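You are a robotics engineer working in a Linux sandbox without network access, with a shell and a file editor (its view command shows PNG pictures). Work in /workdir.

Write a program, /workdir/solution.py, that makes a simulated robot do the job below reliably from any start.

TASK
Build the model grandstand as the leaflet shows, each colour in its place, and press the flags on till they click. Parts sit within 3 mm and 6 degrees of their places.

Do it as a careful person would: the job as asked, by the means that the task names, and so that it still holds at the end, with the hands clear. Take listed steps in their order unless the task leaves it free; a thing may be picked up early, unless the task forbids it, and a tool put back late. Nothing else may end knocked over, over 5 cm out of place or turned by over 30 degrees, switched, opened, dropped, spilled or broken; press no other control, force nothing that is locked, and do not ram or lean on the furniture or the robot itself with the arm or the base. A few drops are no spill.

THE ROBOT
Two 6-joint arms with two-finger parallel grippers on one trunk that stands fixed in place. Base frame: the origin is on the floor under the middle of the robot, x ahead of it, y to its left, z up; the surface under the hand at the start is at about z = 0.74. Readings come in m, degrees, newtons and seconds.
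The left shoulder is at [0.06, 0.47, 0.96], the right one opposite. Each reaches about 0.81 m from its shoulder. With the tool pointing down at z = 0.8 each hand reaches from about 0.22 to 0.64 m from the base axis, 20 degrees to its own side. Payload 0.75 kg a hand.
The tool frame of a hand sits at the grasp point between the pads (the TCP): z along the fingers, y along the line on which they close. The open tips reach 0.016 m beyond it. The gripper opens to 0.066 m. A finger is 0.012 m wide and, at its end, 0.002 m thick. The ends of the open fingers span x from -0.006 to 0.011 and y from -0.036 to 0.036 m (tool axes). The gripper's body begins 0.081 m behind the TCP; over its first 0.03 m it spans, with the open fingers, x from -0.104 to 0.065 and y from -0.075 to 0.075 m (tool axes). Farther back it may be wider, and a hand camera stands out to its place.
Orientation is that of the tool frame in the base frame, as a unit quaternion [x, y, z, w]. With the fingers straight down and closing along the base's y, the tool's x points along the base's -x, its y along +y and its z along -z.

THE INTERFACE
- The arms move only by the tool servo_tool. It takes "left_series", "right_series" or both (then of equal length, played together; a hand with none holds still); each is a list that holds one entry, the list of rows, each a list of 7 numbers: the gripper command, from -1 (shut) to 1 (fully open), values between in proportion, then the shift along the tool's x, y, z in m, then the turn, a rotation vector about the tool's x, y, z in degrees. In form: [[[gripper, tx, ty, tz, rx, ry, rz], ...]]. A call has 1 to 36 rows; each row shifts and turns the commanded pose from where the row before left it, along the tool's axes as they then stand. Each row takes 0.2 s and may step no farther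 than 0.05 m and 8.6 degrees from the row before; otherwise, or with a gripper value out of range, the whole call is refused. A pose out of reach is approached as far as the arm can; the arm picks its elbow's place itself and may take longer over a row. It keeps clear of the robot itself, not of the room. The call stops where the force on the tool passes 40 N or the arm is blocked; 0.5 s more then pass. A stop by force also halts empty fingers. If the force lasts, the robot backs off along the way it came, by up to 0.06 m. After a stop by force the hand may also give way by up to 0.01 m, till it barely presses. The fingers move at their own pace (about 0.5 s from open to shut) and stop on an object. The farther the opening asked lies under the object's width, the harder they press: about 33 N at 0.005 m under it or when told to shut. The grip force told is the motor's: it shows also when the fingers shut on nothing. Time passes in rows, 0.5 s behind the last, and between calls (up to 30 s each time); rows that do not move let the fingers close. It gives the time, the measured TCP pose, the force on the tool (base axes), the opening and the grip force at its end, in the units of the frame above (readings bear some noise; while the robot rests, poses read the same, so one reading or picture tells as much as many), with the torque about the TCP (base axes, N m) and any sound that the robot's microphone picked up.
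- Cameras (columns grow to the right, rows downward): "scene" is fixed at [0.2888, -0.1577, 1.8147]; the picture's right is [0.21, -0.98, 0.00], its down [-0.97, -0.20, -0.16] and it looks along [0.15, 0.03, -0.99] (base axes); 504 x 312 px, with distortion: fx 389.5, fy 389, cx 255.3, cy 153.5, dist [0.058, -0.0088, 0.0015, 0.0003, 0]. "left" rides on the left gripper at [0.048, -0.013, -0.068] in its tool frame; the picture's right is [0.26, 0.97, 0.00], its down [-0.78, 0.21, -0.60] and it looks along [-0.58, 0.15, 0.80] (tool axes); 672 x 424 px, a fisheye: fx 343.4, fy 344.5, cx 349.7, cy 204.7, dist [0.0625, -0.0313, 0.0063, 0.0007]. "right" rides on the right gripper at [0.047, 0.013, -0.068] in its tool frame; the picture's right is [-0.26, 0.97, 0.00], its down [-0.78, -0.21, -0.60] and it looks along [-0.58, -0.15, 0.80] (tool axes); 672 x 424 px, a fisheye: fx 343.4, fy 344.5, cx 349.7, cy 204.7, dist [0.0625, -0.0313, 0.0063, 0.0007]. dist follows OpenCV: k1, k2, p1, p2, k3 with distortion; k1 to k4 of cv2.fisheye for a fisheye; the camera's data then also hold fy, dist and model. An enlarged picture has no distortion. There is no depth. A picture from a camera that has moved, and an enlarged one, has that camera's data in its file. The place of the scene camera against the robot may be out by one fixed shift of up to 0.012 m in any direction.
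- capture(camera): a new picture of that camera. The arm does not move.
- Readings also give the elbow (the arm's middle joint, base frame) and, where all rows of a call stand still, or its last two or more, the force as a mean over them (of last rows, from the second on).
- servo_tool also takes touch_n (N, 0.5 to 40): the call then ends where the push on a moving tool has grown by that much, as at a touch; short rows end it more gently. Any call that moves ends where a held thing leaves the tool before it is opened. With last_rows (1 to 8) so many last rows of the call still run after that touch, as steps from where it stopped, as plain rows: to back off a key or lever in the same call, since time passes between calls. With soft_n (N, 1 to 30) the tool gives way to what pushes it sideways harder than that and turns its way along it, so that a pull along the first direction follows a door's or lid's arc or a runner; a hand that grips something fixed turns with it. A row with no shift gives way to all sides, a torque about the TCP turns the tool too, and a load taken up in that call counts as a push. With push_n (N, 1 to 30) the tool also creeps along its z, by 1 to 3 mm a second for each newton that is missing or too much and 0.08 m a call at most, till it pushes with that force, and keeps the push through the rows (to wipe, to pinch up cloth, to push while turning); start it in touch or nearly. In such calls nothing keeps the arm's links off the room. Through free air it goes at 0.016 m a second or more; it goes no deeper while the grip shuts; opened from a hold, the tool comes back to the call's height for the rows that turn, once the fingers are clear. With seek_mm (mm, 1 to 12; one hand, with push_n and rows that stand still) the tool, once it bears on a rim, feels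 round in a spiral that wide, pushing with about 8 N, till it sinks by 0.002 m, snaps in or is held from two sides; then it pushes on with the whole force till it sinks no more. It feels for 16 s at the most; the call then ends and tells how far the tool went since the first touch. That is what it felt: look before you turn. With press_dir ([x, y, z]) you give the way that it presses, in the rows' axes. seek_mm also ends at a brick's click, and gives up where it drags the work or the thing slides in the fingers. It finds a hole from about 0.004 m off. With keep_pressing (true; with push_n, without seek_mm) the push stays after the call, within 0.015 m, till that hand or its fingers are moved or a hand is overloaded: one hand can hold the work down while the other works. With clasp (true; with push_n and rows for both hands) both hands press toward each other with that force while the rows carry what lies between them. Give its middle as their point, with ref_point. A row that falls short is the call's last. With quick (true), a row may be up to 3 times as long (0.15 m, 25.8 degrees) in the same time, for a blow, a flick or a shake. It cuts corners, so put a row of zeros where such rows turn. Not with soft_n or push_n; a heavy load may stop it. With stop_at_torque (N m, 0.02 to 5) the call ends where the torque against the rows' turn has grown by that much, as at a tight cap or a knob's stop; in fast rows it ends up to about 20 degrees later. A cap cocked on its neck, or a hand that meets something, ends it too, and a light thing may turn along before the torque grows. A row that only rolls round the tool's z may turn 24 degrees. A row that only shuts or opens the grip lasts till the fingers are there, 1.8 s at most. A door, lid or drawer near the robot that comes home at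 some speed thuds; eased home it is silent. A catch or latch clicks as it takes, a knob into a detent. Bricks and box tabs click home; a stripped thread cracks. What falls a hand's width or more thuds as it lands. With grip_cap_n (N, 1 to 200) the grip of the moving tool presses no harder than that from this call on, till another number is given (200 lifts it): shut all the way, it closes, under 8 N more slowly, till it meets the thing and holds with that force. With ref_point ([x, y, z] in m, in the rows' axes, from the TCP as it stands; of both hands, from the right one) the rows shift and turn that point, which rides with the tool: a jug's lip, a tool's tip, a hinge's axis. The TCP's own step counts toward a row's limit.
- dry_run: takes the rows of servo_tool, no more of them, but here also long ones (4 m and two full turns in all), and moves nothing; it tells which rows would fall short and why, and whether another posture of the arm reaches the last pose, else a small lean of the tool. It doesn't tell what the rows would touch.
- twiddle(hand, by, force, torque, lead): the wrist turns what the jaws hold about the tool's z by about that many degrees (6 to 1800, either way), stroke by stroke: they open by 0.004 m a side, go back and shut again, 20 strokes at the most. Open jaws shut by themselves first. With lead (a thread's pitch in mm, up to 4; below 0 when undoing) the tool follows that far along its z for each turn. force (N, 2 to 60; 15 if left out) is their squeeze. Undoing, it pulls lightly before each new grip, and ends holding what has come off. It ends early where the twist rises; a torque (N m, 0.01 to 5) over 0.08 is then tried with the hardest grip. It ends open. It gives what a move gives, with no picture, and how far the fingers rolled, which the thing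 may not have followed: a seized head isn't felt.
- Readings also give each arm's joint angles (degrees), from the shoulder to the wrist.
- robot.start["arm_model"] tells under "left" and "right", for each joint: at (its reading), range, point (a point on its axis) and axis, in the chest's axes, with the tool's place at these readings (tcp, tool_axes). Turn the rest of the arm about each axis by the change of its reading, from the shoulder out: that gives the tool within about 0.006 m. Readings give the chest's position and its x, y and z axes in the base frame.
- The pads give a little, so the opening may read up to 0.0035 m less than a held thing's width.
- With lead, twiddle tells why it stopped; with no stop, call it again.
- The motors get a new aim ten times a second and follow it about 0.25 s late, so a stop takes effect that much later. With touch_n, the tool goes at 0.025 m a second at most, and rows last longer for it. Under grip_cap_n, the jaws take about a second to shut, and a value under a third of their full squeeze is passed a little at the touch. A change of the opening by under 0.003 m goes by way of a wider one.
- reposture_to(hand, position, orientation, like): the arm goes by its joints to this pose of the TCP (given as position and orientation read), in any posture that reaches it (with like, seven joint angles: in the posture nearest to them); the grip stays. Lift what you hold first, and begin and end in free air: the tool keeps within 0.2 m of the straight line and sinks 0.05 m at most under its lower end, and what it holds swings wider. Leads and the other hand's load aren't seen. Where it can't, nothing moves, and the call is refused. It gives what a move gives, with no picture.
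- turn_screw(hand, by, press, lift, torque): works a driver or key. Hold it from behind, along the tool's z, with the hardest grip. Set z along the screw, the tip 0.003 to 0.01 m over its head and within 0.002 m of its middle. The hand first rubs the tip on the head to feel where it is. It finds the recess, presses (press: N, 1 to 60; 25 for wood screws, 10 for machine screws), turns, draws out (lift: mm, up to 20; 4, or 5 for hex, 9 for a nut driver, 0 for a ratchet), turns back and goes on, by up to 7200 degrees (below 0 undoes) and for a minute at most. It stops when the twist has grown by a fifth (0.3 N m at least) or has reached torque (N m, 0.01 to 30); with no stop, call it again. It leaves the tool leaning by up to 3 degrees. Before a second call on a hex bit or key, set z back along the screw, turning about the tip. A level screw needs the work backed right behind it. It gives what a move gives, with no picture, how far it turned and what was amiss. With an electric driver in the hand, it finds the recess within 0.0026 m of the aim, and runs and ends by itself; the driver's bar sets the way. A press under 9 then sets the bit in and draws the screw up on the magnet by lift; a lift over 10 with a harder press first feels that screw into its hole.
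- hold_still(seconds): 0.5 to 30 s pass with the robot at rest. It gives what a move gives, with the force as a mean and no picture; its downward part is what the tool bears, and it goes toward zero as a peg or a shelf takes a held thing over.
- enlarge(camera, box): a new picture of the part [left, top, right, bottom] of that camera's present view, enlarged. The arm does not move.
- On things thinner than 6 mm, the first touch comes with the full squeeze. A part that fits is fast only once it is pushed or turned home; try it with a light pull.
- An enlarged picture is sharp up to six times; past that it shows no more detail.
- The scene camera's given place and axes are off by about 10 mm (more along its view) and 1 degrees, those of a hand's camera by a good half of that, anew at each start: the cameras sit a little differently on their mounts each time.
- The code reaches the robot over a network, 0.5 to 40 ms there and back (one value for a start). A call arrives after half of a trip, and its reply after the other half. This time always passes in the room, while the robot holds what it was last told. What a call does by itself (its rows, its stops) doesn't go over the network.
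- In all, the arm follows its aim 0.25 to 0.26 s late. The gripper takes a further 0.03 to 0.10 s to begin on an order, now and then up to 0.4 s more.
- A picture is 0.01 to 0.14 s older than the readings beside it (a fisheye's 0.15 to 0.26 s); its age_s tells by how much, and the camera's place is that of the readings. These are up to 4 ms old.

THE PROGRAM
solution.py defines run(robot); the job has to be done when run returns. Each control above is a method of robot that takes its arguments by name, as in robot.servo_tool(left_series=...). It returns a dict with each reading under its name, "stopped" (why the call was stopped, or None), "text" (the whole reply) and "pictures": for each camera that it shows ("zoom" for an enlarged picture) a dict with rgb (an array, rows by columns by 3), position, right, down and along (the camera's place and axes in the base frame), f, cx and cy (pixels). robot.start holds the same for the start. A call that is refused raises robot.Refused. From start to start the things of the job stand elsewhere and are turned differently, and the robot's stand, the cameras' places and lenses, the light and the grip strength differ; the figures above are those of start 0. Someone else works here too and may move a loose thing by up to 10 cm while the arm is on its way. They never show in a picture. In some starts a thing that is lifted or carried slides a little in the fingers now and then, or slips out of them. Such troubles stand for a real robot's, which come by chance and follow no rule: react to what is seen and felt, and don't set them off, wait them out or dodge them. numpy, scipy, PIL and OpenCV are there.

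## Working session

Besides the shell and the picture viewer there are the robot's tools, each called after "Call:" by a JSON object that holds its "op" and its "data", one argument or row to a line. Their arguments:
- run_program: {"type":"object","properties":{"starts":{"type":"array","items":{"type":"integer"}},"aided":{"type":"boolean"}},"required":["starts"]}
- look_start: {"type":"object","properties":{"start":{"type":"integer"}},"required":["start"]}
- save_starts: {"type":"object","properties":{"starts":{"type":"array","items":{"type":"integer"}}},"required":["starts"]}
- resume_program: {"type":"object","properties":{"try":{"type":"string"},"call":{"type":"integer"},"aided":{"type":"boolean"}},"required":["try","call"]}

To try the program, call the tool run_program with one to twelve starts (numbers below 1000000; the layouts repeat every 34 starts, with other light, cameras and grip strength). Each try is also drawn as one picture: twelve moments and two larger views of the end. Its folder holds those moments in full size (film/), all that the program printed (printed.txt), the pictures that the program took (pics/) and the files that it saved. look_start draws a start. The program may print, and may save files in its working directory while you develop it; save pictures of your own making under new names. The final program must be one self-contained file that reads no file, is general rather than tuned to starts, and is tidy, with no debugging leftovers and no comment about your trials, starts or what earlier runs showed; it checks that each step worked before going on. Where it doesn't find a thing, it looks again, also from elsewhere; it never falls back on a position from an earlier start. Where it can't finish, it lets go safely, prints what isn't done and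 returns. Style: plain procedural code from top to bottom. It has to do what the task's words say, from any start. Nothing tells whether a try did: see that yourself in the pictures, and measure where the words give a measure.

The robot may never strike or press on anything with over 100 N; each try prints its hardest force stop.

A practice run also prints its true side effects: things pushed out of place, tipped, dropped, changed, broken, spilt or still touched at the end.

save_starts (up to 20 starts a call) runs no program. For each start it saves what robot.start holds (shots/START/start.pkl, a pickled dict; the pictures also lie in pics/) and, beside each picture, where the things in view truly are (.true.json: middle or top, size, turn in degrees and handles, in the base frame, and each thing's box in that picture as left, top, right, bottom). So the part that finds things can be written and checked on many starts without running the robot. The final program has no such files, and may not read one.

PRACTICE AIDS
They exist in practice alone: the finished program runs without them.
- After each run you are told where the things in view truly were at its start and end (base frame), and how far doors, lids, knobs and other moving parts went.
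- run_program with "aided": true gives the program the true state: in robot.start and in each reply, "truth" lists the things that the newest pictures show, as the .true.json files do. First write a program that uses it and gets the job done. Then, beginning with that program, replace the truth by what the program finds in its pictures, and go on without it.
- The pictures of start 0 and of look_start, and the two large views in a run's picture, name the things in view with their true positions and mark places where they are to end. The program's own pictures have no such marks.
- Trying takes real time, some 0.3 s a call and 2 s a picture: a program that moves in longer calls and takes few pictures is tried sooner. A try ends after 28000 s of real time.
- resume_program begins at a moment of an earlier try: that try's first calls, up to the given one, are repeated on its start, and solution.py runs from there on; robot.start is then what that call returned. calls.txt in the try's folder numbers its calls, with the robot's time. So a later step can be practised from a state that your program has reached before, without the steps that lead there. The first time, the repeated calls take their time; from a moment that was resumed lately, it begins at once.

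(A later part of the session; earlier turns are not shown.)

```bash
cd /workdir; cat src/d_parts.py src/e_world.py
```

```text
# ---------------------------------------------------------------- the gripper (mm, tool axes)

PAD = np.array([3.2, 0, 12]) * MM
GAP = 4 * MM
OPEN = 66 * MM


@functools.cache
def gripper():
    """The shut gripper in pieces: each with its solid, the side to which it opens and the step of its skin."""
    pieces = []
    for side in (-1, 1):
        sections = [(z, xs, side * np.array(ys)) for z, xs, ys in (
            (16, (-1.7, 8.2), (0, 1.8)), (-2, (-8.2, 11.9), (1.7, 9.7)),
            (-38, (-21, 19), (5.2, 25.5)), (-75, (-27, 19.5), (8, 28.5)))]
        pieces += [(loft(*sections[k:k + 2]), side, step) for k, step in enumerate((4, 9, 14))]
        pieces.append((solid([(20 + 8.8 * np.cos(a), side * y, -50 + 8.8 * np.sin(a))
                              for a in np.arange(6) * np.pi / 3 for y in (6, 26)]), side, 14))
    body = (box((-34, 27), (-77, 77), (-100, -73)), box((27, 62), (-28, 28), (-115, -70)),
            box((-105, -34), (-30, 30), (-145, -81)), box((-38, 38), (-42, 42), (-240, -100)))
    return pieces + [(piece, 0, step) for piece, step in zip(body, (22, 22, 24, 34))]


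@functools.cache
def gripper_skin():
    """For each piece of the shut gripper: points on it, the side to which it opens and the room that it needs."""
    return [(skin_of(piece, step * MM), side, (0.4 * step - 1.2) * MM) for piece, side, step in gripper()]


def finger_tips(width):
    """The outline of the finger tips, by which a camera finds its place on the hand."""
    half = width / 2 / MM
    model = make_model([loft((16, (-1.7, 8.2), side * (half + np.array([0, 1.8]))),
                             (-20, (-14.5, 15.4), side * (half + np.array([3.5, 17.6])))) for side in (-1, 1)])
    keep = model["at"][:, 2] > -16 * MM
    model = {key: value if key == "solids" else value[keep] for key, value in model.items()}
    return dict(model, crease=np.zeros(keep.sum(), bool), black=True)


# ---------------------------------------------------------------- the kit (mm; x to the back, y to the left)

TABLE_TOP = 0.74
MAT, TABLE = -17.7, -23.7
SLOTS = (-80, 0, 80)
CORNERS = ((53, 113), (-53, 113), (53, -113), (-53, -113))
FRAME_STANDS = ((75, -180), (75, -232), (75, -284))
POST_STANDS = ((45, -345), (100, -345), (45, -397), (100, -397))
WALL_STAND = (-20, -290)
BOARD_STANDS = ((-82, -355), (-82, -220))
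SINK = 12


def kit_shape():
    """The mat with the base plate and the stands of the parts; the origin is the middle of the plate's top."""
    stands = [(at, 45.3, 9.4, 7.4) for at in FRAME_STANDS] + [(at, 11.3, 11.3, 13.5) for at in POST_STANDS]
    stands += [(WALL_STAND, 8.3, 103.5, 19.5)] + [(at, 8.4, 52.4, 7.4) for at in BOARD_STANDS]
    solids = [box((-66, 66), (-126, 126), (MAT, 0)), box((-193, 133), (-428, 428), (TABLE, MAT - 0.15))]
    solids += [column(*at, [(z, half_x, half_y) for z in (MAT, MAT + height)]) for at, half_x, half_y, height in stands]
    marks = [edge for y in SLOTS for edge in rim(0, y, 0, 39.2, 3.2)] + rim(53, 0, 0, 2.2, 97.2)
    marks += [edge for y in (-51, 51) for edge in rim(-53, y, 0, 2.2, 46.2)]
    marks += [edge for x, y in CORNERS for edge in rim(x, y, 0, 5.2, 5.2)]
    pegs = [column(-145, y, [(MAT, 4, 4), (MAT + 9, 4, 4)]) for y in (-324, -384)]
    return dict(make_model(solids, marks), bulk=solids + pegs, paints=["white"] + ["mat"] * (len(solids + pegs) - 1))


def room_solids():
    """The table and the wall at its right end, around the kit's origin."""
    return [box((-225, 480), (-600, 600), (TABLE - 40, TABLE)), box((-900, 900), (-800, -603), (-100, 900))]


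def leaflet_shape():
    """The sheet, with x up its face, and the dark picture in its corner; its bulk takes in its stand."""
    return dict(make_model([box((0, 297), (-210, 210), (-3, 0))], 3 * rim(45, -125.5, 0, 34, 66.5)),
                bulk=[box((-10, 305), (-218, 218), (-130, 8))], paints=["any"])


def rests_of(solids, middle):
    """The poses in which a body can lie on the plane z = 0, with its middle over the origin."""
    weight = np.average([s["middle"] for s in solids], 0, [ConvexHull(s["corners"]).volume for s in solids])
    hull, rests = ConvexHull(np.concatenate([s["corners"] for s in solids])), []
    heights = -hull.equations @ np.r_[weight, 1]
    for k in np.argsort(heights):
        down = hull.equations[k, :3]
        stable = (hull.equations @ np.r_[weight + heights[k] * down, 1]).max() < 0.02 * MM
        if stable and heights[k] < 3 * heights.min() + 3 * MM and all(down @ T[2, :3] > -0.9 for T in rests):
            R = Rotation.align_vectors([-UP], [down])[0].as_matrix()
            rests.append(poses(R, np.r_[-(R @ middle)[:2], -hull.equations[k, 3]]))
    return rests


def part_shape(solids, marks, bulk, pinches, hold, sink, turns=(0,), stands=False):
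    """A part: its edges; its bulk, as solids with their paints; its pinches, as (xs, ys, zs, axis that the
    fingers close along, turn about z, cost); the best place to hold it with the distances that matter; how deep
    it sinks into its place; the turns about z that leave it the same; and whether it stands by itself."""
    shape = dict(make_model(solids, marks), bulk=[s for s, _ in bulk], paints=[paint for _, paint in bulk],
                 pinches=pinches, hold=np.array(hold) * MM, sink=sink * MM, turns=turns, stands=stands)
    corners = np.concatenate([s["corners"] for s in shape["bulk"]])
    middle = (corners.min(0) + corners.max(0)) / 2
    radius = np.linalg.norm(corners - middle, axis=1).max()
    skin = np.concatenate([skin_of(s, 3 * MM + radius / 12) for s in shape["bulk"]])
    return dict(shape, corners=corners, middle=middle, radius=radius, skin=skin, rests=rests_of(shape["bulk"], middle),
                feet=corners[corners[:, 2] < 0.1 * MM], scatter=scattered(shape["bulk"], 160),
                levers=np.linalg.norm(np.cross((corners - middle)[:, None], np.eye(3)), axis=-1).max(0))


def panel_shape(half_length, height):
    faces = (-2, 2), (-half_length, half_length)
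    panel = column(0, 0, [(0, 1, half_length - 1), (1.7, 2, half_length), (height, 2, half_length)])
    pinches = [(*faces, (SINK + 2, height), 0, 0, 0)] + [((-6, 6), faces[1], (0, height), 2, 0, 3)] * (height < 55)
    return part_shape([panel], [], [(box(*faces, (0, height)), "own")], pinches, ((0, 0, height - 12), (50, 40, 25)), SINK)


def frame_shape():
    steps = ((-39, 28), (-13, 45), (13, 62))
    solids = [column(0, 0, [(0, 37.8, 1.8), (1.7, 39, 3), (28, 39, 3)]),
              box((-13, 39), (-3, 3), (28, 45)), box((13, 39), (-3, 3), (45, 62))]
    solids += [column(x + 13, 0, [(z, 4, 3), (z + 4.6, 4, 3), (z + 7, 2.4, 1.4)]) for x, z in steps]
    bulk = [(box((x, x + 26), (-3, 3), (0, z)), "own") for x, z in steps]
    bulk += [(box((x + 9, x + 17), (-3, 3), (z, z + 7)), "own") for x, z in steps]
    pinches = [((x, 39), (-3, 3), (SINK + 2, z), 1, 0, 0) for x, z in steps]
    pinches += [((x + 7, x + 19), (-6.5, 6.5), (0, z + 7), 2, 0, 3) for x, z in steps[:2]]
    pinches += [((-13, 39), (-6.5, 6.5), (28, 45), 0, 0, 3), ((13, 39), (-6.5, 6.5), (45, 62), 0, 0, 3)]
    return part_shape(solids, [], bulk, pinches, ((0, 0, 28), (25, 25, 25)), SINK)


def row_shape(peg):
    plank = (-12, 12), (-100, 100), (0, 9)
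    solids = [box(*plank), column(0, peg, [(9, 2.5, 2.5), (14.2, 2.5, 2.5), (16, 1.3, 1.3)])]
    solids += [pebble((8.9, 11.9), (y - 9, y + 9), (7.7, 19), 1) for y in range(-90, 100, 20)]
    marks = [edge for y in SLOTS for edge in rim(0, y, 9, 4.45, 3.45) + rim(0, y, 0, 4.45, 3.45, -UP)]
    bulk = [(box(*plank), "own"), (box((9, 12), (-99, 99), (9, 19)), "own"),
            (box((-2.5, 2.5), (peg - 2.5, peg + 2.5), (9, 16)), "own")]
    return part_shape(solids, marks, bulk, [((-12, 12), (-72, 72), (1, 12), 0, 0, 0)], ((0, 0, 5.5), (50, 35, 3)), 7, stands=True)


def figure_shape():
    hips, torso = ((-6, 6), (-6.9, 6.9), (0, 8.3)), ((-4.5, 5.5), (-7.5, 7.5), (7.6, 21.1))
    head = [(24.5 + 4.2 * np.sin(a), 4.2 * np.cos(a)) for a in np.radians((-60, -20, 15, 50, 80))]
    solids = [pebble(*hips, 1.3), pebble(*torso, 2.4), lathe(0, 0, head, 12), box((-6.4, -2), (-2.9, 2.9), (25.4, 26.1))]
    for side in (-1, 1):
        solids.append(pebble((-12, -4), (0.6 * side, 6.5 * side), (0.2, 5.6), 1.8))
        solids.append(rounded([(0, 6.4 * side, 18), (-7, 5 * side, 7.6)], 1.9))
    bulk = [(box(*hips), "navy"), (box((-12, -6), (-6.5, 6.5), (0, 5.6)), "navy"), (box(*torso), "own"),
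            (lathe(0, 0, [(21.1, 3), (24.3, 4), (27.8, 2.5)], 6), "own")]
    pinches = [(*torso, 1, 0, 0), (*torso, 0, 0, 0.5), (*hips, 1, 0, 0.5)]
    pinches += [((-4, 4), (-8.2, 8.2), torso[2], 1, turn, 3 + abs(turn) / 20) for turn in (-45, -30, -15, 15, 30, 45)]
    return part_shape(solids, [], bulk, pinches, ((0.5, 0, 13.5), (8, 8, 8)), 7, stands=True)


def post_shape():
    solids = [column(0, 0, [(0, 3.8, 3.8), (1.8, 5, 5), (112, 5, 5)]),
              column(0, 0, [(112, 3, 3), (116.5, 3, 3), (121, 1.15, 1.15)])]
    shaft = (-5, 5), (-5, 5), (30, 112)
    bulk = [(box((-5, 5), (-5, 5), (0, 112)), "own"), (box((-3, 3), (-3, 3), (112, 121)), "own")]
    pinches = [(*shaft, 0, 0, 0), (*shaft, 1, 0, 0)]
    return part_shape(solids, [], bulk, pinches, ((0, 0, 85), (5, 5, 60)), SINK, (0, 90, 180, 270))


def roof_shape():
    plate, sign = box((-63, 63), (-124, 124), (0, 4)), ((-8, 8), (-48, 48), (4, 26))
    pins = [lathe(0, y, [(4, 2.5), (11.3, 2.5), (13.1, 1.3)], 12) for y in (-81, 81)]
    marks = [edge for x, y in CORNERS for edge in rim(x, y, 4, 3.5, 3.5) + rim(x, y, 0, 3.5, 3.5, -UP)]
    bulk = [(plate, "own"), (box(*sign), "white")] + [(column(0, y, [(4, 2.5, 2.5), (13, 2.5, 2.5)]), "own") for y in (-81, 81)]
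    return part_shape([plate, box(*sign)] + pins, marks, bulk, [(*sign, 0, 0, 0)], ((0, 0, 12), (20, 20, 15)), 9, (0, 180), True)


def flag_shape():
    cloth = box((-0.6, 0.6), (-25.6, -1.6), (37, 53))
    solids = [lathe(0, 0, [(0, 6.5), (12.9, 6.5)], 16), lathe(0, 0, [(12.9, 1.65), (54, 1.65)], 8), cloth]
    bulk = [(lathe(0, 0, [(0, 6.5), (13, 6.5)], 12), "own"), (box((-1.5, 1.5), (-1.5, 1.5), (13, 54)), "own"), (cloth, "own")]
    pinches = [((-6.5, 6.5), (-5, 5), (0, 13), 0, turn, 0) for turn in range(0, 180, 15)]
    return part_shape(solids, [], bulk, pinches, ((0, 0, 7), (4, 4, 6)), 9, stands=True)


# ---------------------------------------------------------------- what is believed about the world
# Every thing has a pose in its parent's frame. One Kalman filter holds the errors of all these poses and of the arms.

FRICTION = np.array([0.16, 0.82, 0.28, 0.14, 0.14, 0.12])
WOBBLE = spread(1.8, 0.45)
SNUG = spread(0.2, 0.5)


def add_thing(world, parent, local, cov, **fields):
    first = len(world["cov"])
    world["cov"] = block_diag(world["cov"], cov)
    thing = dict(parent=parent, local=local, slot=slice(first, first + len(cov)), gain=np.eye(6), **fields)
    world["things"].append(thing)
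    return thing


def place(thing):
    return thing["local"] if thing["parent"] is None else place(thing["parent"]) @ thing["local"]


def levers(world, thing):
    """The twist of a thing, in the robot's frame, per unit of each error."""
    H = np.zeros((6, len(world["cov"])))
    while thing is not None:
        H[:, thing["slot"]] = adjoint(place(thing)) @ thing["gain"]
        thing = thing["parent"]
    return H


def relative(world, thing, other):
    """The twist of a thing against another, in its own frame, per unit of each error."""
    return adjoint(inv(place(thing))) @ (levers(world, thing) - levers(world, other))


def loosen(world, thing, cov):
    world["cov"][thing["slot"], thing["slot"]] += cov


def assume(world, thing, parent, local, cov):
    """Gives a thing a new pose and forgets the old one."""
    thing.update(parent=parent, local=local)
    world["cov"][thing["slot"]] = world["cov"][:, thing["slot"]] = 0
    loosen(world, thing, cov)


def attach(world, thing, parent):
    """From now on the thing moves with another parent."""
    F = np.eye(len(world["cov"]))
    F[thing["slot"]] = relative(world, thing, parent)
    world["cov"] = F @ world["cov"] @ F.T
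    thing.update(local=inv(place(parent)) @ place(thing), parent=parent)


def spread_about(frame, shift_mm, turn_deg):
    """The covariance of a thing's twist, from standard deviations in a frame that has a pose in the thing's."""
    return adjoint(frame) @ spread(shift_mm, turn_deg) @ adjoint(frame).T


def locate(arm):
    """Sets the arm's pose, and how it depends on the arm's errors, from the joint readings."""
    arm["local"] = true_tool(arm, arm["errors"])
    steps = [inv(arm["local"]) @ true_tool(arm, arm["errors"] + step) for step in np.eye(13) * 1e-5]
    arm["gain"] = np.array([twist_of(step) for step in steps]).T / 1e-5


def note(world, arm, reply):
    """Takes in a reply. What the arm's errors don't explain about the hand's pose fades as it moves on."""
    before, hand = arm["local"], arm["hand"]
    arm["reading"] = tool_reading(reply, arm["name"])
    arm["joints"], arm["width"] = joints_for(arm, arm["reading"])[0], reply[arm["name"] + "_width"]
    locate(arm)
    step = inv(before) @ arm["local"]
    kept = np.exp(-norm(step[:3, 3]) / 0.25 - norm(turn_of(step)) / 60 - 0.002)
    hand["local"] = from_twist(kept * twist_of(hand["local"]))
    world["cov"][hand["slot"]] *= kept
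    world["cov"][:, hand["slot"]] *= kept
    loosen(world, hand, (1 - kept ** 2) * WOBBLE)


def add_arm(world, start, name):
    cov = np.diag(np.r_[[0.005] * 3, 1.0, 1.5, 1.5, 2.5, 2.5, 4, [0.7] * 4] ** 2)
    arm = add_thing(world, None, tool_reading(start, name), cov, errors=np.zeros(13), grip=1.0, held=None, grasp=None,
                    **arm_build(start, name))
    arm["lag"], arm["lag doubt"] = np.c_[np.zeros(6), FRICTION], np.array([np.diag([0.1, 0.2 * f]) ** 2 for f in FRICTION])
    mount = inv(tool_reading(start, name)) @ camera_reading(start["pictures"][name])
    arm["hand"] = add_thing(world, arm, np.eye(4), WOBBLE)
    arm["camera"] = add_thing(world, arm["hand"], mount, spread((4, 4, 8), 0.6), white=np.array([0.04, -0.09, 5.1]))
    note(world, arm, start)
    arm["command"] = forward(arm, arm["joints"] + droop(arm, arm["joints"]))[0]
    return arm


def add_parts(world):
    """The parts in the leaflet's order, each with its place, and with its stand where it has one."""
    kit, parts = world["kit"], []

    def add(name, shape, paint, support, goal, stand=None, after=(), clicks=False):
        parts.append(add_thing(world, kit, pose(np.r_[stand or (0, 0), MAT] * MM), spread(0.3, 1), name=name, shape=shape,
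                               paint=paint, support=support, goal=pose(np.array(goal) * MM), after=after, clicks=clicks,
                               known=bool(stand), built=False, clicked=False, hints=[], steps=0, tried=np.eye(4), failed=[]))
        return parts[-1]

    frame, figure, board, post, flag = frame_shape(), figure_shape(), panel_shape(46, 32), post_shape(), flag_shape()
    for y, stand, name in zip(SLOTS[::-1], FRAME_STANDS, ("left", "middle", "right")):
        add(name + " frame", frame, "wood", kit, (0, y, -SINK), stand)
    pegs = (-40, 40, -20)
    rows = [add(paint + " row", row_shape(pegs[k]), paint, kit, (26 * k - 26, 0, 28 + 17 * k - SINK), after=parts[:3])
            for k, paint in enumerate(("red", "white", "blue"))]
    for row, peg, paint in zip(rows, pegs, ("yellow", "green", "orange")):
        add(paint + " figure", figure, paint, row, (0, peg, 9), after=[row])
    add("wall", panel_shape(97, 100), "teal", kit, (53, 0, -SINK), WALL_STAND)
    for paint, y, stand in zip(("yellow", "green"), (51, -51), BOARD_STANDS):
        add(paint + " board", board, paint, kit, (-53, y, -SINK), stand)
    for corner, stand, name in zip(CORNERS, POST_STANDS, ("back left", "front left", "back right", "front right")):
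        add(name + " post", post, "white", kit, (*corner, -SINK), stand)
    roof = add("roof", roof_shape(), "red", kit, (0, 0, 112 - SINK), after=parts[:])
    for y, name in ((81, "left"), (-81, "right")):
        add(name + " flag", flag, "white", roof, (0, y, 4), after=[roof], clicks=True)
    return parts


def make_world(robot):
    world = dict(robot=robot, cov=np.zeros((0, 0)), things=[], room=room_solids(),
                 trunk=box((-150, 168), (-560, 560), (600, 890)), link=box((-38, 38), (-38, 38), (-30, 330)))
    world["arms"] = [add_arm(world, robot.start, name) for name in ("left", "right")]
    world["kit"] = add_thing(world, None, pose((0, 0, TABLE_TOP - TABLE * MM)), np.zeros((6, 6)),
                             name="kit", shape=kit_shape(), known=False)
    world["parts"] = add_parts(world)
    world["leaflet"] = add_thing(world, world["kit"], pose(np.array([180, 0, TABLE + 2]) * MM, (0, -62, 0)), np.zeros((6, 6)),
                                 name="leaflet", shape=leaflet_shape(), known=True)
    return world


def other_arm(world, arm):
    return world["arms"][arm is world["arms"][0]]


def gripper_solids(T, width, margin=0.0):
    return [placed(piece, T @ pose((0, side * width / 2, 0)), margin) for piece, side, _ in gripper()]


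def arm_solids(world, arm, T, margin=0.0):
    """The gripper and the two links of an arm whose tool has the pose T."""
    _, elbow, wrist, axes = forward(arm, joints_for(arm, T)[0])
    solids = gripper_solids(T, arm["width"], margin)
    for a, b in ((arm["shoulder"], elbow), (elbow, wrist)):
        z = unit(b - a)
        solids.append(placed(world["link"], poses(np.c_[np.cross(axes[0], z), axes[0], z], a), margin))
    return solids


def obstacles(world, *without):
    """All that is known to stand around, the arms apart."""
    if not world["kit"]["known"]:
        return [world["trunk"], box((150, 900), (-700, 700), (700, 880))]
    solids = [placed(world["trunk"], np.eye(4))] + [placed(s, place(world["kit"]), 0, paint) for s, paint in zip(world["room"], ("wood", "any"))]
    for thing in [world["kit"], world["leaflet"]] + world["parts"]:
        if thing["known"] and not any(thing is other for other in without):
            T, shape = place(thing), thing["shape"]
            solids += [placed(s, T, 0, thing["paint"] if paint == "own" else paint) for s, paint in zip(shape["bulk"], shape["paints"])]
    return solids


def standing(world, solids):
    """Those of the solids that rise above the mat."""
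    floor = place(world["kit"])[2, 3] + (MAT + 2) * MM
    return [s for s in solids if s["corners"][:, 2].max() > floor]


# ---------------------------------------------------------------- looking

def take_picture(world, arm, point=None, half=None):
    """A picture by the arm's camera: whole, or enlarged to about `half` on all sides of a point."""
    if point is None:
        pic = world["robot"].capture(camera=arm["name"])["pictures"][arm["name"]]
    else:
        whole, P = world["robot"].start["pictures"][arm["name"]], moved(inv(place(arm["camera"])), point)
        size = np.array(whole["rgb"].shape[1::-1])
        half = np.clip(half / norm(P) * whole["f"], 45, size[1] / 2 - 1)
        middle = np.clip(to_pixels(whole, P), half, size - half)
        frame = [int(v) for v in np.r_[middle - half, middle + half]]
        pic = world["robot"].enlarge(camera=arm["name"], box=frame)["pictures"]["zoom"]
    return dict(pic, camera=arm["camera"])


def view_of(world, pic, thing):
    """The picture, its camera's pose, and what may hide the thing in it."""
    blockers = standing(world, obstacles(world, thing)) if world["kit"]["known"] else []
    for arm in world["arms"]:
        if pic["camera"] is arm["camera"]:
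            blockers += gripper_solids(place(arm["hand"]), arm["width"], 0.7 * MM)[:8]
        else:
            blockers += arm_solids(world, arm, place(arm["hand"]), 1.5 * MM)
    return pic, place(pic["camera"]), blockers


def match(world, thing, pic, around=None):
    """Fits the thing to the picture, within what is believed about its pose and the camera's."""
    H = relative(world, thing, pic["camera"])
    prior = H @ world["cov"] @ H.T + spread(0.04, 0.02)
    result = fit(view_of(world, pic, thing), thing["shape"], place(thing), prior, around)
    return dict(result, H=H, prior=prior, seen=inv(place(pic["camera"])) @ result["pose"])


def learn(world, thing, camera, result):
    """The Kalman update by a fit."""
    gain = world["cov"] @ result["H"].T @ np.linalg.inv(result["prior"])
    for _ in range(2):
        change = gain @ twist_of(inv(place(thing)) @ place(camera) @ result["seen"])
        for other in world["things"]:
            if "errors" in other:
                other["errors"] = other["errors"] + change[other["slot"]]
                locate(other)
            else:
                other["local"] = other["local"] @ from_twist(change[other["slot"]])
    cov = world["cov"] - gain @ (result["prior"] - result["cov"]) @ gain.T
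    world["cov"] = (cov + cov.T) / 2


def observe(world, thing, pics, doubt=None, doubted=None):
    """Measures a thing in pictures of one moment. If it fits badly, it is tried with more doubt about its pose,
    or about another thing's. Gives how well it fits, from 0 to 1, or None where too little of it shows."""
    def belief():
        return world["cov"].copy(), [dict(each) for each in world["things"]]

    def believe(cov, things):
        world["cov"] = cov.copy()
        for each, fields in zip(world["things"], things):
            each.update(fields)

    def attempt(pics, handicap):
        results = []
        for pic in pics:
            result = match(world, thing, pic)
            if result["count"] >= 30:
                results.append(dict(result, pic=pic))
                if result["score"] > 0.4:
                    learn(world, thing, pic["camera"], result)
        merits = [result["score"] - 0.003 * result["strain"] for result in results] or [0]
        return dict(results=results, merit=np.mean(merits) - handicap, belief=belief())

    before = belief()
    attempts = [attempt(pics, 0)]
    pics = [result["pic"] for result in attempts[0]["results"]]
    if doubt is not None and any(result["score"] < 0.6 or result["strain"] > 25 for result in attempts[0]["results"]):
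        for order in itertools.permutations(pics):
            believe(*before)
            loosen(world, doubted or thing, doubt)
            attempts.append(attempt(order, 0.05))
    best = max(attempts[:1] + [each for each in attempts[1:] if each["merit"] > 0.35], key=lambda each: each["merit"])
    believe(*best["belief"])
    return np.mean([result["score"] for result in best["results"]]) if pics else None


def observe_kit(world, pic):
    return observe(world, world["kit"], [pic], spread(5, 1.2), pic["camera"]["parent"])


def observe_fingers(world, arm, pic):
    """Finds the camera's place on the hand from the outline of the open fingers."""
    hand, camera = arm["hand"], arm["camera"]
    H = relative(world, hand, camera)
    prior = H @ world["cov"] @ H.T + spread((0.7, 0.2, 0.7), 0.2)
    result = fit((pic, place(camera), []), finger_tips(arm["width"]), place(hand), prior)
    if result["score"] > 0.5:
        learn(world, hand, camera, dict(result, H=H, prior=prior, seen=inv(place(camera)) @ result["pose"]))
    return result["score"] > 0.5
```

```bash
cd /workdir; cat src/f_room.py src/g_move.py src/i_plan.py
```

```text
# ---------------------------------------------------------------- room to move

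FAR = 0.04
SIGHT = about(0, 19.0)


def hand_clouds(Ts, width):
    """Points on the gripper at many poses, piece by piece, each with the room that it needs."""
    shift = Ts[:, None, :3, 1] * np.reshape(width, (-1, 1, 1)) / 2
    return [(swept(Ts, points) + side * shift, pad) for points, side, pad in gripper_skin()]


def arm_clouds(arm, Ts, width, load=None):
    """The same with the forearm, and with the part that the hand carries."""
    _, elbow, wrist, _ = forward(arm, joints_for(arm, Ts)[0])
    clouds = hand_clouds(Ts, width) + [(np.linspace(elbow, wrist, 7, axis=1), 0.05)]
    return clouds + ([(swept(Ts @ load["local"], load["shape"]["skin"]), 0.0)] if load else [])


def clearance(clouds, solids):
    """For each pose, the least distance between its points and the solids."""
    least = np.full(len(clouds[0][0]), FAR)
    low, high = np.array([s["corners"].min(0) for s in solids]), np.array([s["corners"].max(0) for s in solids])
    for cloud, pad in clouds:
        gaps = np.maximum(low - cloud.max(1)[:, None], cloud.min(1)[:, None] - high).max(-1) - pad
        for k in np.flatnonzero((gaps < least[:, None]).any(0)):
            near = (gaps[:, k] < least) & (least > -5 * MM)
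            least[near] = np.minimum(least[near], -depth_in(solids[k], cloud[near]).max(1) - pad)
    return least


def surroundings(world, arm, *without):
    """The obstacles and the other arm."""
    other = other_arm(world, arm)
    return obstacles(world, *without) + arm_solids(world, other, place(other["hand"]))


def aimed(position, yaw=0.0, tilt=0.0):
    """The tool pointing down, tilted away from the robot and then turned."""
    return poses(about(2, yaw) @ about(1, 180.0 - tilt), position)


def home(arm):
    return aimed((0.27, np.copysign(0.40, arm["shoulder"][1]), 1.03))


def way_through(arm, stops):
    """Tool poses in small steps of the joints through the stops, and the length of each step."""
    q = joints_for(arm, np.array(stops))[0]
    steps = [q[:1]] + [np.linspace(a, b, int(np.abs(b - a).max() / 1.5) + 3)[1:] for a, b in zip(q, q[1:])]
    Ts = forward(arm, np.concatenate(steps))[0]
    reach = 0.07 + (2 * arm["held"]["shape"]["radius"] if arm["held"] else 0)
    shifts = np.linalg.norm(np.diff(Ts[:, :3, 3], axis=0), axis=1)
    turns = Rotation.from_matrix(np.swapaxes(Ts[:-1, :3, :3], 1, 2) @ Ts[1:, :3, :3]).magnitude()
    return Ts, np.maximum(shifts + reach * turns, 0.26 * turns)


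def quickest(arm, ways, solids):
    """The quickest free one of the ways, at a speed that suits the room along it, as one pose for each row."""
    best, least = None, np.inf
    for Ts, lengths in sorted((way_through(arm, stops) for stops in ways), key=lambda way: way[1].sum()):
        if lengths.sum() / 0.03 > 0.8 * least:
            break
        room = clearance(arm_clouds(arm, Ts, arm["width"], arm["held"]), solids)
        travelled = np.r_[0, np.cumsum(lengths)]
        wanted = np.minimum(room[0] + 0.15 * travelled, room[-1] + 0.15 * (travelled[-1] - travelled)) - 2 * MM
        rows = np.r_[0, np.cumsum(lengths / np.clip(0.8 * np.minimum(room[1:], room[:-1]), 0.005, 0.03))]
        cost = rows[-1] + 15 * max(0, (np.minimum(wanted, 0.015) - room).max() / MM)
        if (room > np.minimum(wanted, 0.007)).all() and cost < least:
            least, count = cost, int(rows[-1]) + 1
            at = np.interp(np.r_[1:count, count - 0.3, count] / count * rows[-1], rows, np.arange(len(rows)))
            q = joints_for(arm, Ts)[0]
            best = forward(arm, np.transpose([np.interp(at, np.arange(len(q)), joint) for joint in q.T]))[0]
    return best


def route(world, arm, goal, detours=0):
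    """A free way to a tool pose, or None. Where the plain ways are blocked, so many random detours are tried."""
    start, solids = place(arm["hand"]), surroundings(world, arm, arm["held"])

    def lifted(T, height, inward):
        return pose(height * (UP + inward * unit((arm["shoulder"] - T[:3, 3]) * (1, 1, 0)))) @ T

    def within_reach(options):
        return [stops for stops in options if all(joints_for(arm, T)[1] > -2 for T in stops)]

    def detour():
        a, b = joints_for(arm, np.array([start, goal]))[0]
        T = forward(arm, a + RANDOM.uniform(size=6) * (b - a) + RANDOM.normal(size=6) * (10, 8, 8, 15, 15, 20))[0]
        return [lifted(T, RANDOM.uniform(0.03, 0.2), RANDOM.uniform(-0.3, 0.7))]

    firsts, lasts = (within_reach([[]] + [[lifted(T, *lift)] for lift in ((0.04, 0), (0.09, 0), (0.09, 0.6), (0.17, 0.4))]
                                  + [[T @ pose((0, 0, -0.05)), lifted(T @ pose((0, 0, -0.05)), 0.06, 0.3)]]) for T in (start, goal))
    way = quickest(arm, [[start, *first, *middle, *last[::-1], goal]
                         for first in firsts for middle in ([], [home(arm)]) for last in lasts], solids)
    if way is None and detours:
        way = quickest(arm, [[start, *firsts[RANDOM.integers(len(firsts))], *middle, *lasts[RANDOM.integers(len(lasts))][::-1], goal]
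                             for middle in within_reach([detour() for _ in range(detours)])], solids)
    return way


def viewpoints(world, arm, points, distance, slopes, solids, across=()):
    """Tool poses from which the arm's camera sees the points past its open fingers, with their costs, best first.
    Slopes are the heights of view to choose from, the best one first; `across` holds lines of sight to differ from."""
    middle, whole, mount = points.mean(0), world["robot"].start["pictures"][arm["name"]], arm["camera"]["local"]
    far, slope, bearing, roll = np.meshgrid(distance * np.array([1, 1.25, 1.6, 2.1]), slopes, np.arange(0, 360, 15.0),
                                            np.arange(0, 360, 20.0), indexing="ij")
    R = about(2, bearing) @ about(1, 90.0 + slope) @ about(2, roll)
    cameras = poses(R @ SIGHT.T, middle - far[..., None] * R[..., 2]).reshape(-1, 4, 4)
    Ts = cameras @ inv(mount)
    q, room = joints_for(arm, Ts)
    cost = (2 * np.log(far / distance) + ((slope - slopes[0]) / 40) ** 2).ravel()
    cost += np.exp(-room / 5) + np.abs(q - arm["joints"]).max(1) / 250
    ids = np.flatnonzero(room > 2)
    eyes, which = np.unique(cameras[ids, :3, 3].round(6), axis=0, return_inverse=True)
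    free = np.array([~shaded(solids, eye, points + 3 * MM * unit(eye - points)) for eye in eyes]).reshape(-1, len(points))[which]
    P = (points - cameras[ids, None, :3, 3]) @ cameras[ids, :3, :3]
    free &= in_picture(whole, to_pixels(whole, P), 10)
    free &= ~shaded(gripper_solids(inv(mount), OPEN, 2 * MM)[:8], np.zeros(3), P.reshape(-1, 3)).reshape(free.shape)
    cost[ids] -= 3 * np.log(free.mean(1) + 0.02)
    sights = unit(middle - cameras[ids, :3, 3])
    for sight in across:
        cost[ids] += 2 * (sights @ sight) ** 6 + 0.5 * (sights @ sight) ** 2
    ids = ids[np.argsort(cost[ids])[:400]]
    room = clearance(arm_clouds(arm, Ts[ids], OPEN), solids)
    cost[ids] += 40 * (FAR - room)
    ids = ids[room > 0.02]
    ids = ids[np.argsort(cost[ids])]
    return Ts[ids], cost[ids]


# ---------------------------------------------------------------- moving

JITTER = np.array([0.07, 0.15, 0.2, 0.12, 0.15, 0.12])
CLOSE_ENOUGH = np.array([0.03, 0.05, 0.05, 0.08, 0.08, 0.1])


def line(A, B, step):
    """Poses from A (left out) to B, at most a step apart."""
    shift, turn = B[:3, 3] - A[:3, 3], turn_of(inv(A) @ B)
    count = int(max(norm(shift), norm(turn) * 0.0057) / step) + 1
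    return np.array([pose(shift * k / count) @ A @ pose(turn=turn * k / count) for k in range(1, count + 1)])


def send(world, arm, commands, still):
    """Plays the commanded poses and then some rows of rest."""
    rows = []
    for target in commands:
        for T in line(arm["command"], target, 0.047):
            step = inv(arm["command"]) @ T
            rows.append([arm["grip"], *step[:3, 3].tolist(), *turn_of(step).tolist()])
            arm["command"] = T
    rows += [[arm["grip"], 0, 0, 0, 0, 0, 0]] * still
    for first in range(0, len(rows), 36):
        reply = world["robot"].servo_tool(**{arm["name"] + "_series": [rows[first:first + 36]]})
        for each in world["arms"]:
            note(world, each, reply)
        if reply["stopped"]:
            arm["command"] = arm["reading"]
        if arm["held"] and arm["held"]["clicks"] and re.search("snap|click", reply["text"].partition("heard")[2]):
            arm["held"]["clicked"] = True
        need(not reply["stopped"], f"the {arm['name']} arm was stopped: {reply['stopped']}")
        need(all(each["width"] > 1 * MM for each in world["arms"] if each["held"]), "a part has slipped from the fingers")
    return reply


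def drive(world, arm, Ts, free=True):
    """Moves the tool through poses, with commands that make up for the arm's weight and friction.
    A move through free air also corrects each joint's trim and friction, by a Kalman filter of its own."""
    path, at, way, commands = readings_for(arm, Ts), arm["joints"], np.zeros(6), []
    arm["lag doubt"] += np.diag([0.003, 0.0007]) ** 2 * min(np.abs(path[-1] - at).max(), 40) ** 2
    for q in path:
        moves = np.abs(q - at) > CLOSE_ENOUGH
        way, at = np.where(moves, np.sign(q - at), way), np.where(moves, q, at)
        commands.append(forward(arm, q + droop(arm, q) + arm["lag"][:, 0] + arm["lag"][:, 1] * way)[0])
    reply = send(world, arm, commands, 2)
    if free:
        h = np.c_[np.abs(way), way]
        Ph = np.einsum("jab,jb->ja", arm["lag doubt"], h)
        gain = Ph / (np.sum(Ph * h, 1) + JITTER ** 2)[:, None]
        arm["lag"] = arm["lag"] + gain * np.clip(path[-1] - arm["joints"], -0.6, 0.6)[:, None]
        arm["lag doubt"] = arm["lag doubt"] - gain[:, :, None] * Ph[:, None]
    return reply


def miss(A, B, points):
    """How far, at most, the points lie apart under two poses."""
    return np.linalg.norm(moved(A, points) - moved(B, points), axis=1).max()


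def settle(world, arm, T, within, points=PAD[None]):
    """Corrects the tool's pose till the points, given in its frame, lie where the pose T puts them,
    within so many mm sideways and in height."""
    for _ in range(5):
        off = (moved(place(arm["hand"]), points) - moved(T, points)) / MM
        if np.linalg.norm(off[:, :2], axis=1).max() < within[0] and np.abs(off[:, 2]).max() < within[1]:
            break
        drive(world, arm, T[None])


def slide(world, arm, T, step=0.008, free=True):
    """Moves the tool along a straight line."""
    return drive(world, arm, line(place(arm["hand"]), T, step), free)


def set_fingers(world, arm, width):
    grip = float(np.clip(2 * width / OPEN - 1, -1, 1))
    if abs(grip - arm["grip"]) > 0.01:
        arm["grip"] = grip
        send(world, arm, [], 1)


def travel(world, arm, T):
    """Takes the tool to a pose along a free way; the other arm makes room if need be."""
    way, other = route(world, arm, T, 100), other_arm(world, arm)
    if way is None and miss(place(other["hand"]), home(other), PAD[None]) > 0.03:
        aside = route(world, other, home(other), 300)
        need(aside is not None, "the arms are in each other's way")
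        drive(world, other, aside)
    if way is None:
        way = route(world, arm, T, 400)
    need(way is not None, f"the {arm['name']} arm has no free way")
    drive(world, arm, way)


def go_home(world, arm):
    if miss(place(arm["hand"]), home(arm), PAD[None]) > 0.03:
        travel(world, arm, home(arm))


# ---------------------------------------------------------------- choosing grasps

MAT_SPOTS = np.array([(x, y, MAT) for x in (-160, -120, -30, 60) for y in range(-380, 400, 54)]) * MM


def places_along(a, b):
    """Places for a finger's pad between two edges."""
    insets = np.array([3, 4.5] if b - a < 0.02 else [4.5, 8]) * MM
    insets = insets[insets < (b - a) / 2 - 0.7 * MM]
    return np.r_[a + insets, b - insets, np.linspace(a, b, 2 * int((b - a) / 0.035) + 3)[1:-1]]


def grasps_of(shape):
    """All useful ways to pinch a part: the tool's pose in the part's frame, the width between the fingers,
    how far to back off to be clear of the part, and a cost."""
    if "grasps" in shape:
        return shape["grasps"]
    pad = np.array([(-4.7, 0, 3.3), (4.7, 0, 3.3), (-3, 0, -2), (3, 0, -2), (0, 0, 1)]) * MM
    found = []
    for *spans, axis, turn, penalty in shape["pinches"]:
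        low, high = np.array(spans).T * MM
        lines = [places_along(a, b) for a, b in zip(low, high)]
        lines[axis] = [(low[axis] + high[axis]) / 2]
        facing = np.roll(np.eye(3), axis - 1, axis=0)
        R = np.concatenate([facing @ about(1, np.arange(0, 360, 15.0)) @ about(2, flip) for flip in (0.0, 180.0)])
        Gs = poses(R, np.array(list(itertools.product(*lines)))[:, None]).reshape(-1, 4, 4)
        inside = np.delete(np.minimum(swept(Gs, pad) - low, high - swept(Gs, pad)), axis, -1).min(-1)
        Gs = pose(turn=(0, 0, turn)) @ Gs
        cost = penalty + np.mean(np.clip(1 - inside / (2 * MM), 0, 2.5) ** 2, 1)
        cost += np.sum(((Gs[:, :3, 3] - shape["hold"][0]) / shape["hold"][1]) ** 2, 1)
        keep = cost < cost.min() + 3.5
        found.append((Gs[keep] @ pose(-PAD), np.full(keep.sum(), high[axis] - low[axis]), cost[keep]))
    Gs, width, cost = map(np.concatenate, zip(*found))
    keep = np.ones(len(Gs), bool)
    for back in (0, 0.012, 0.03):
        keep[keep] = clearance(hand_clouds(Gs[keep] @ pose((0, 0, -back)), width[keep] + 2 * GAP), shape["bulk"]) > 2.2 * MM
    Gs, width, cost = Gs[keep], width[keep], cost[keep]
    skin = (shape["skin"] - Gs[:, None, :3, 3]) @ Gs[:, :3, :3]
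    between = np.where(np.abs(skin[..., 0] - PAD[0]) < 0.02, 0.016 - skin[..., 2], 0).max(1)
    shape["grasps"] = dict(G=Gs, width=width, back=np.maximum(between + 0.012, 0.03), cost=cost)
    return shape["grasps"]


def some(grasps, ids):
    return {key: value[ids] for key, value in grasps.items()}


def reach_costs(arm, Ts, back, lift):
    """What it costs the arm to come to each tool pose from behind and to leave it upward; infinite out of reach."""
    body = np.concatenate([piece["corners"] for piece, side, _ in gripper() if not side])
    cost = np.full(Ts.shape[:-2], np.inf)
    above = (Ts[..., 2, :3] @ body.T).min(-1) + Ts[..., 2, 3] > TABLE_TOP + 5 * MM
    Ts, back = Ts[above], np.broadcast_to(back, above.shape)[above]
    q, room = joints_for(arm, Ts)
    room = np.min([room] + [joints_for(arm, T)[1] for T in (Ts @ poses(np.eye(3), -back[:, None] * UP), raised(Ts, lift))], 0)
    stretch = 2 * np.exp((14 + arm["bend"] - q[:, 2]).clip(None, 0) / 14)
    cost[above] = np.where(room > 0, 1.2 * np.exp(-room.clip(0) / 6) + stretch + 0.6 * (1 + Ts[:, 2, 2]), np.inf)
    return cost


def room_costs(arm, Ts, grasps, lift, solids):
    """What it costs that the hand comes near other things on that way."""
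    wide = grasps["width"] + 2 * GAP
    room = clearance(arm_clouds(arm, Ts, wide), solids)
    for share, height in ((0.3, 0), (0.6, 0), (1, 0), (0, lift / 2), (0, lift)):
        fits = room > -1 * MM
        if fits.any():
            on_way = raised(Ts @ poses(np.eye(3), -share * grasps["back"][:, None] * UP), height)[fits]
            room[fits] = np.minimum(room[fits], clearance(arm_clouds(arm, on_way, (wide if share else grasps["width"])[fits]), solids) - 2 * MM * share)
    return np.where(room > -1 * MM, 2.5 * np.exp(-room / (1.5 * MM)) + np.exp(-room / (8 * MM)), np.inf)


def costs_at(arm, T, grasps, lift, solids, most=500):
    """For each grasp, what it costs the arm to take the part from the pose T, or to leave it there."""
    Ts = T @ grasps["G"]
    cost = reach_costs(arm, Ts, grasps["back"], lift)
    order = np.argsort(cost + grasps["cost"])[:np.isfinite(cost).sum()]
    out = np.full(len(Ts), np.inf)
    for first in range(0, len(order), 300):
        if np.isfinite(out).sum() < most:
            ids = order[first:first + 300]
            out[ids] = cost[ids] + room_costs(arm, Ts[ids], some(grasps, ids), lift, solids)
    return out


def alike(Gs, G, turn):
    """Which of the grasps pinch the part near where G does, and are turned less than about so many degrees from it."""
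    apart = np.linalg.norm(Gs[:, :3, 3] + Gs[:, :3, :3] @ PAD - moved(G, PAD), axis=1)
    return (np.abs(Gs[:, :3, :3] - G[:3, :3]).max((1, 2)) < np.radians(turn)) & (apart < 0.02)


def varied(grasps, cost, count):
    """The cheapest grasps, passing over those much like a cheaper one."""
    cost, ids = cost.copy(), []
    while len(ids) < count and np.isfinite(cost).any():
        ids.append(cost.argmin())
        cost[alike(grasps["G"], grasps["G"][ids[-1]], 6)] = np.inf
    return np.array(ids, int)


def goals_of(part):
    return [part["goal"] @ pose(turn=(0, 0, turn)) for turn in part["shape"]["turns"]]


def lift_of(part):
    return part["shape"]["sink"] + 18 * MM


def free_spots(world, part, solids):
    """Poses in which the part can rest on clear places of the mat."""
    shape = part["shape"]
    rests = [rest for rest in shape["rests"] if shape["stands"] or rest[2, 2] < 0.9]
    Ts = poses(about(2, np.arange(0, 360, 30.0)), MAT_SPOTS[:, None]).reshape(-1, 1, 4, 4) @ rests
    Ts = place(world["kit"]) @ Ts.reshape(-1, 4, 4)
    return Ts[clearance([(swept(Ts, shape["skin"]), 0.0)], standing(world, solids)) > 0.018]


def vacant_places(world, part):
    """The places on the base plate that wait for parts of the same shape."""
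    return np.array([place(world["kit"]) @ goal for other in world["parts"] for goal in goals_of(other)
                     if other["shape"] is part["shape"] and other is not part and not other["built"]]).reshape(-1, 4, 4)


def air_spots(part):
    """Poses in free air between the two arms."""
    turns = Rotation.create_group("I").as_matrix()
    turns = np.concatenate([about(2, np.arange(0, 360, 30.0)), turns])
    middles = np.array([(x, y, z) for x in (0.32, 0.4) for y in (-0.08, 0.0, 0.08) for z in (0.87, 0.93)])
    return (poses(turns, middles[:, None]) @ pose(-part["shape"]["middle"])).reshape(-1, 4, 4)


def hands_apart(first, second):
    """The room between two hands on one part, for each pair of their grasps."""
    room = np.zeros((len(first["G"]), len(second["G"])))
    for k, (G, width, back) in enumerate(zip(first["G"], first["width"], first["back"])):
        solids = gripper_solids(G, width + GAP) + gripper_solids(G @ pose((0, 0, -back / 2)), width + 2 * GAP)
        room[k] = np.min([clearance(hand_clouds(second["G"] @ poses(np.eye(3), -share * second["back"][:, None] * UP),
                                                second["width"] + 2 * GAP), solids) for share in (0, 0.5, 1)], 0)
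    return room


def best_relay(part, giver, first, taker, second, spots, in_air, solids):
    """The cheapest way to pass the part from one of the first grasps to one of the second, at one of the spots."""
    first, second = (some(grasps, varied(grasps, grasps["cost"], 60 if in_air else 120)) for grasps in (first, second))
    if not (len(first["G"]) and len(second["G"]) and len(spots)):
        return dict(cost=np.inf)
    pair = first["cost"][:, None] + second["cost"]
    if in_air:
        room = hands_apart(first, second)
        pair = pair + 1.5 + np.where(room > 2 * MM, 3 * np.exp(-room / (6 * MM)), np.inf)
    lift = 0.0 if in_air else lift_of(part)
    give, take = (reach_costs(arm, spots[:, None] @ grasps["G"], grasps["back"], lift) for arm, grasps in ((giver, first), (taker, second)))
    extra = 1.5 + (1 - spots[:, 2, 2]) * (0.3 if in_air else 1)
    best = dict(cost=np.inf)
    bounds = np.array([(pair + a[:, None] + b).min() for a, b in zip(give, take)]) + extra
    for k in np.argsort(bounds)[:60]:
        if bounds[k] + 0.8 >= best["cost"]:
            break
        if in_air and clearance([(swept(spots[k:k + 1], part["shape"]["skin"]), 0.0)], solids)[0] < 0.025:
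            continue
        for arm, grasps, cost in ((giver, first, give[k]), (taker, second, take[k])):
            ids = np.flatnonzero(np.isfinite(cost))
            cost[ids] += room_costs(arm, spots[k] @ grasps["G"][ids], some(grasps, ids), lift, solids)
        total = pair + give[k][:, None] + take[k] + extra[k]
        i, j = np.unravel_index(total.argmin(), total.shape)
        if total[i, j] < best["cost"]:
            best = dict(cost=total[i, j], arm=giver, grasp=some(first, i), spot=spots[k], taker=taker, regrasp=some(second, j))
    return best


def relays(world, part, takes, costs_on, solids):
    """Plans that change the grip: the part is rested, parked in a vacant place or handed over, and then taken
    with a grasp that has the given costs from there on."""
    places = dict(rest=free_spots(world, part, solids), park=vacant_places(world, part), hand=air_spots(part))
    return [dict(best_relay(part, arm, own, taker, dict(grasps_of(part["shape"]), cost=cost), spots, kind == "hand", solids), kind=kind)
            for taker, cost in zip(world["arms"], costs_on) for arm, own in takes for kind, spots in places.items()
            if kind != "hand" or arm is not taker]


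def plan(world, part, good_enough):
    """How to get a part on toward its place: the arm and the grasp that take it, and the spot to bring it to.
    Unless it can go straight there at a cost that is good enough, changes of grip are weighed too."""
    grasps, solids, lift = grasps_of(part["shape"]), obstacles(world, part), lift_of(part)
    grasps = dict(grasps, cost=grasps["cost"] + 2 * sum(alike(grasps["G"], G, 22) for G in part["failed"]))
    goals = [place(part["support"]) @ goal for goal in goals_of(part)]
    holder = next((arm for arm in world["arms"] if arm["held"] is part), None)
    takes, plans = [], [dict(cost=np.inf)]
    for arm in [holder] if holder else world["arms"]:
        own = dict(some(dict(arm["grasp"], G=inv(part["local"])), None), cost=np.zeros(1)) if holder else grasps
        cost = own["cost"] + (0 if holder else costs_at(arm, place(part), grasps, lift, solids, 1500))
        own = some(dict(own, cost=cost), np.isfinite(cost))
        takes.append((arm, own))
        for goal in goals if len(own["G"]) else []:
            cost = own["cost"] + costs_at(arm, goal, own, lift, solids, 200)
            plans.append(dict(cost=cost.min(), arm=arm, grasp=some(own, cost.argmin()), spot=goal, kind="build"))
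    if min(p["cost"] for p in plans) > good_enough:
        placing = [np.min([costs_at(arm, goal, grasps, lift, solids, 400) for goal in goals], 0) for arm in world["arms"]]
        plans += relays(world, part, takes, grasps["cost"] + placing, solids)
    if min(p["cost"] for p in plans) > 20 and part["shape"]["stands"]:
        righting = np.where(grasps["G"][:, 2, 2] < -0.6, 12 + grasps["cost"], np.inf)
        plans += relays(world, part, takes, [righting] * 2, solids)
    best = min(plans, key=lambda p: p["cost"])
    need(np.isfinite(best["cost"]), f"no hand can bring the {part['name']} to its place")
    return best
```

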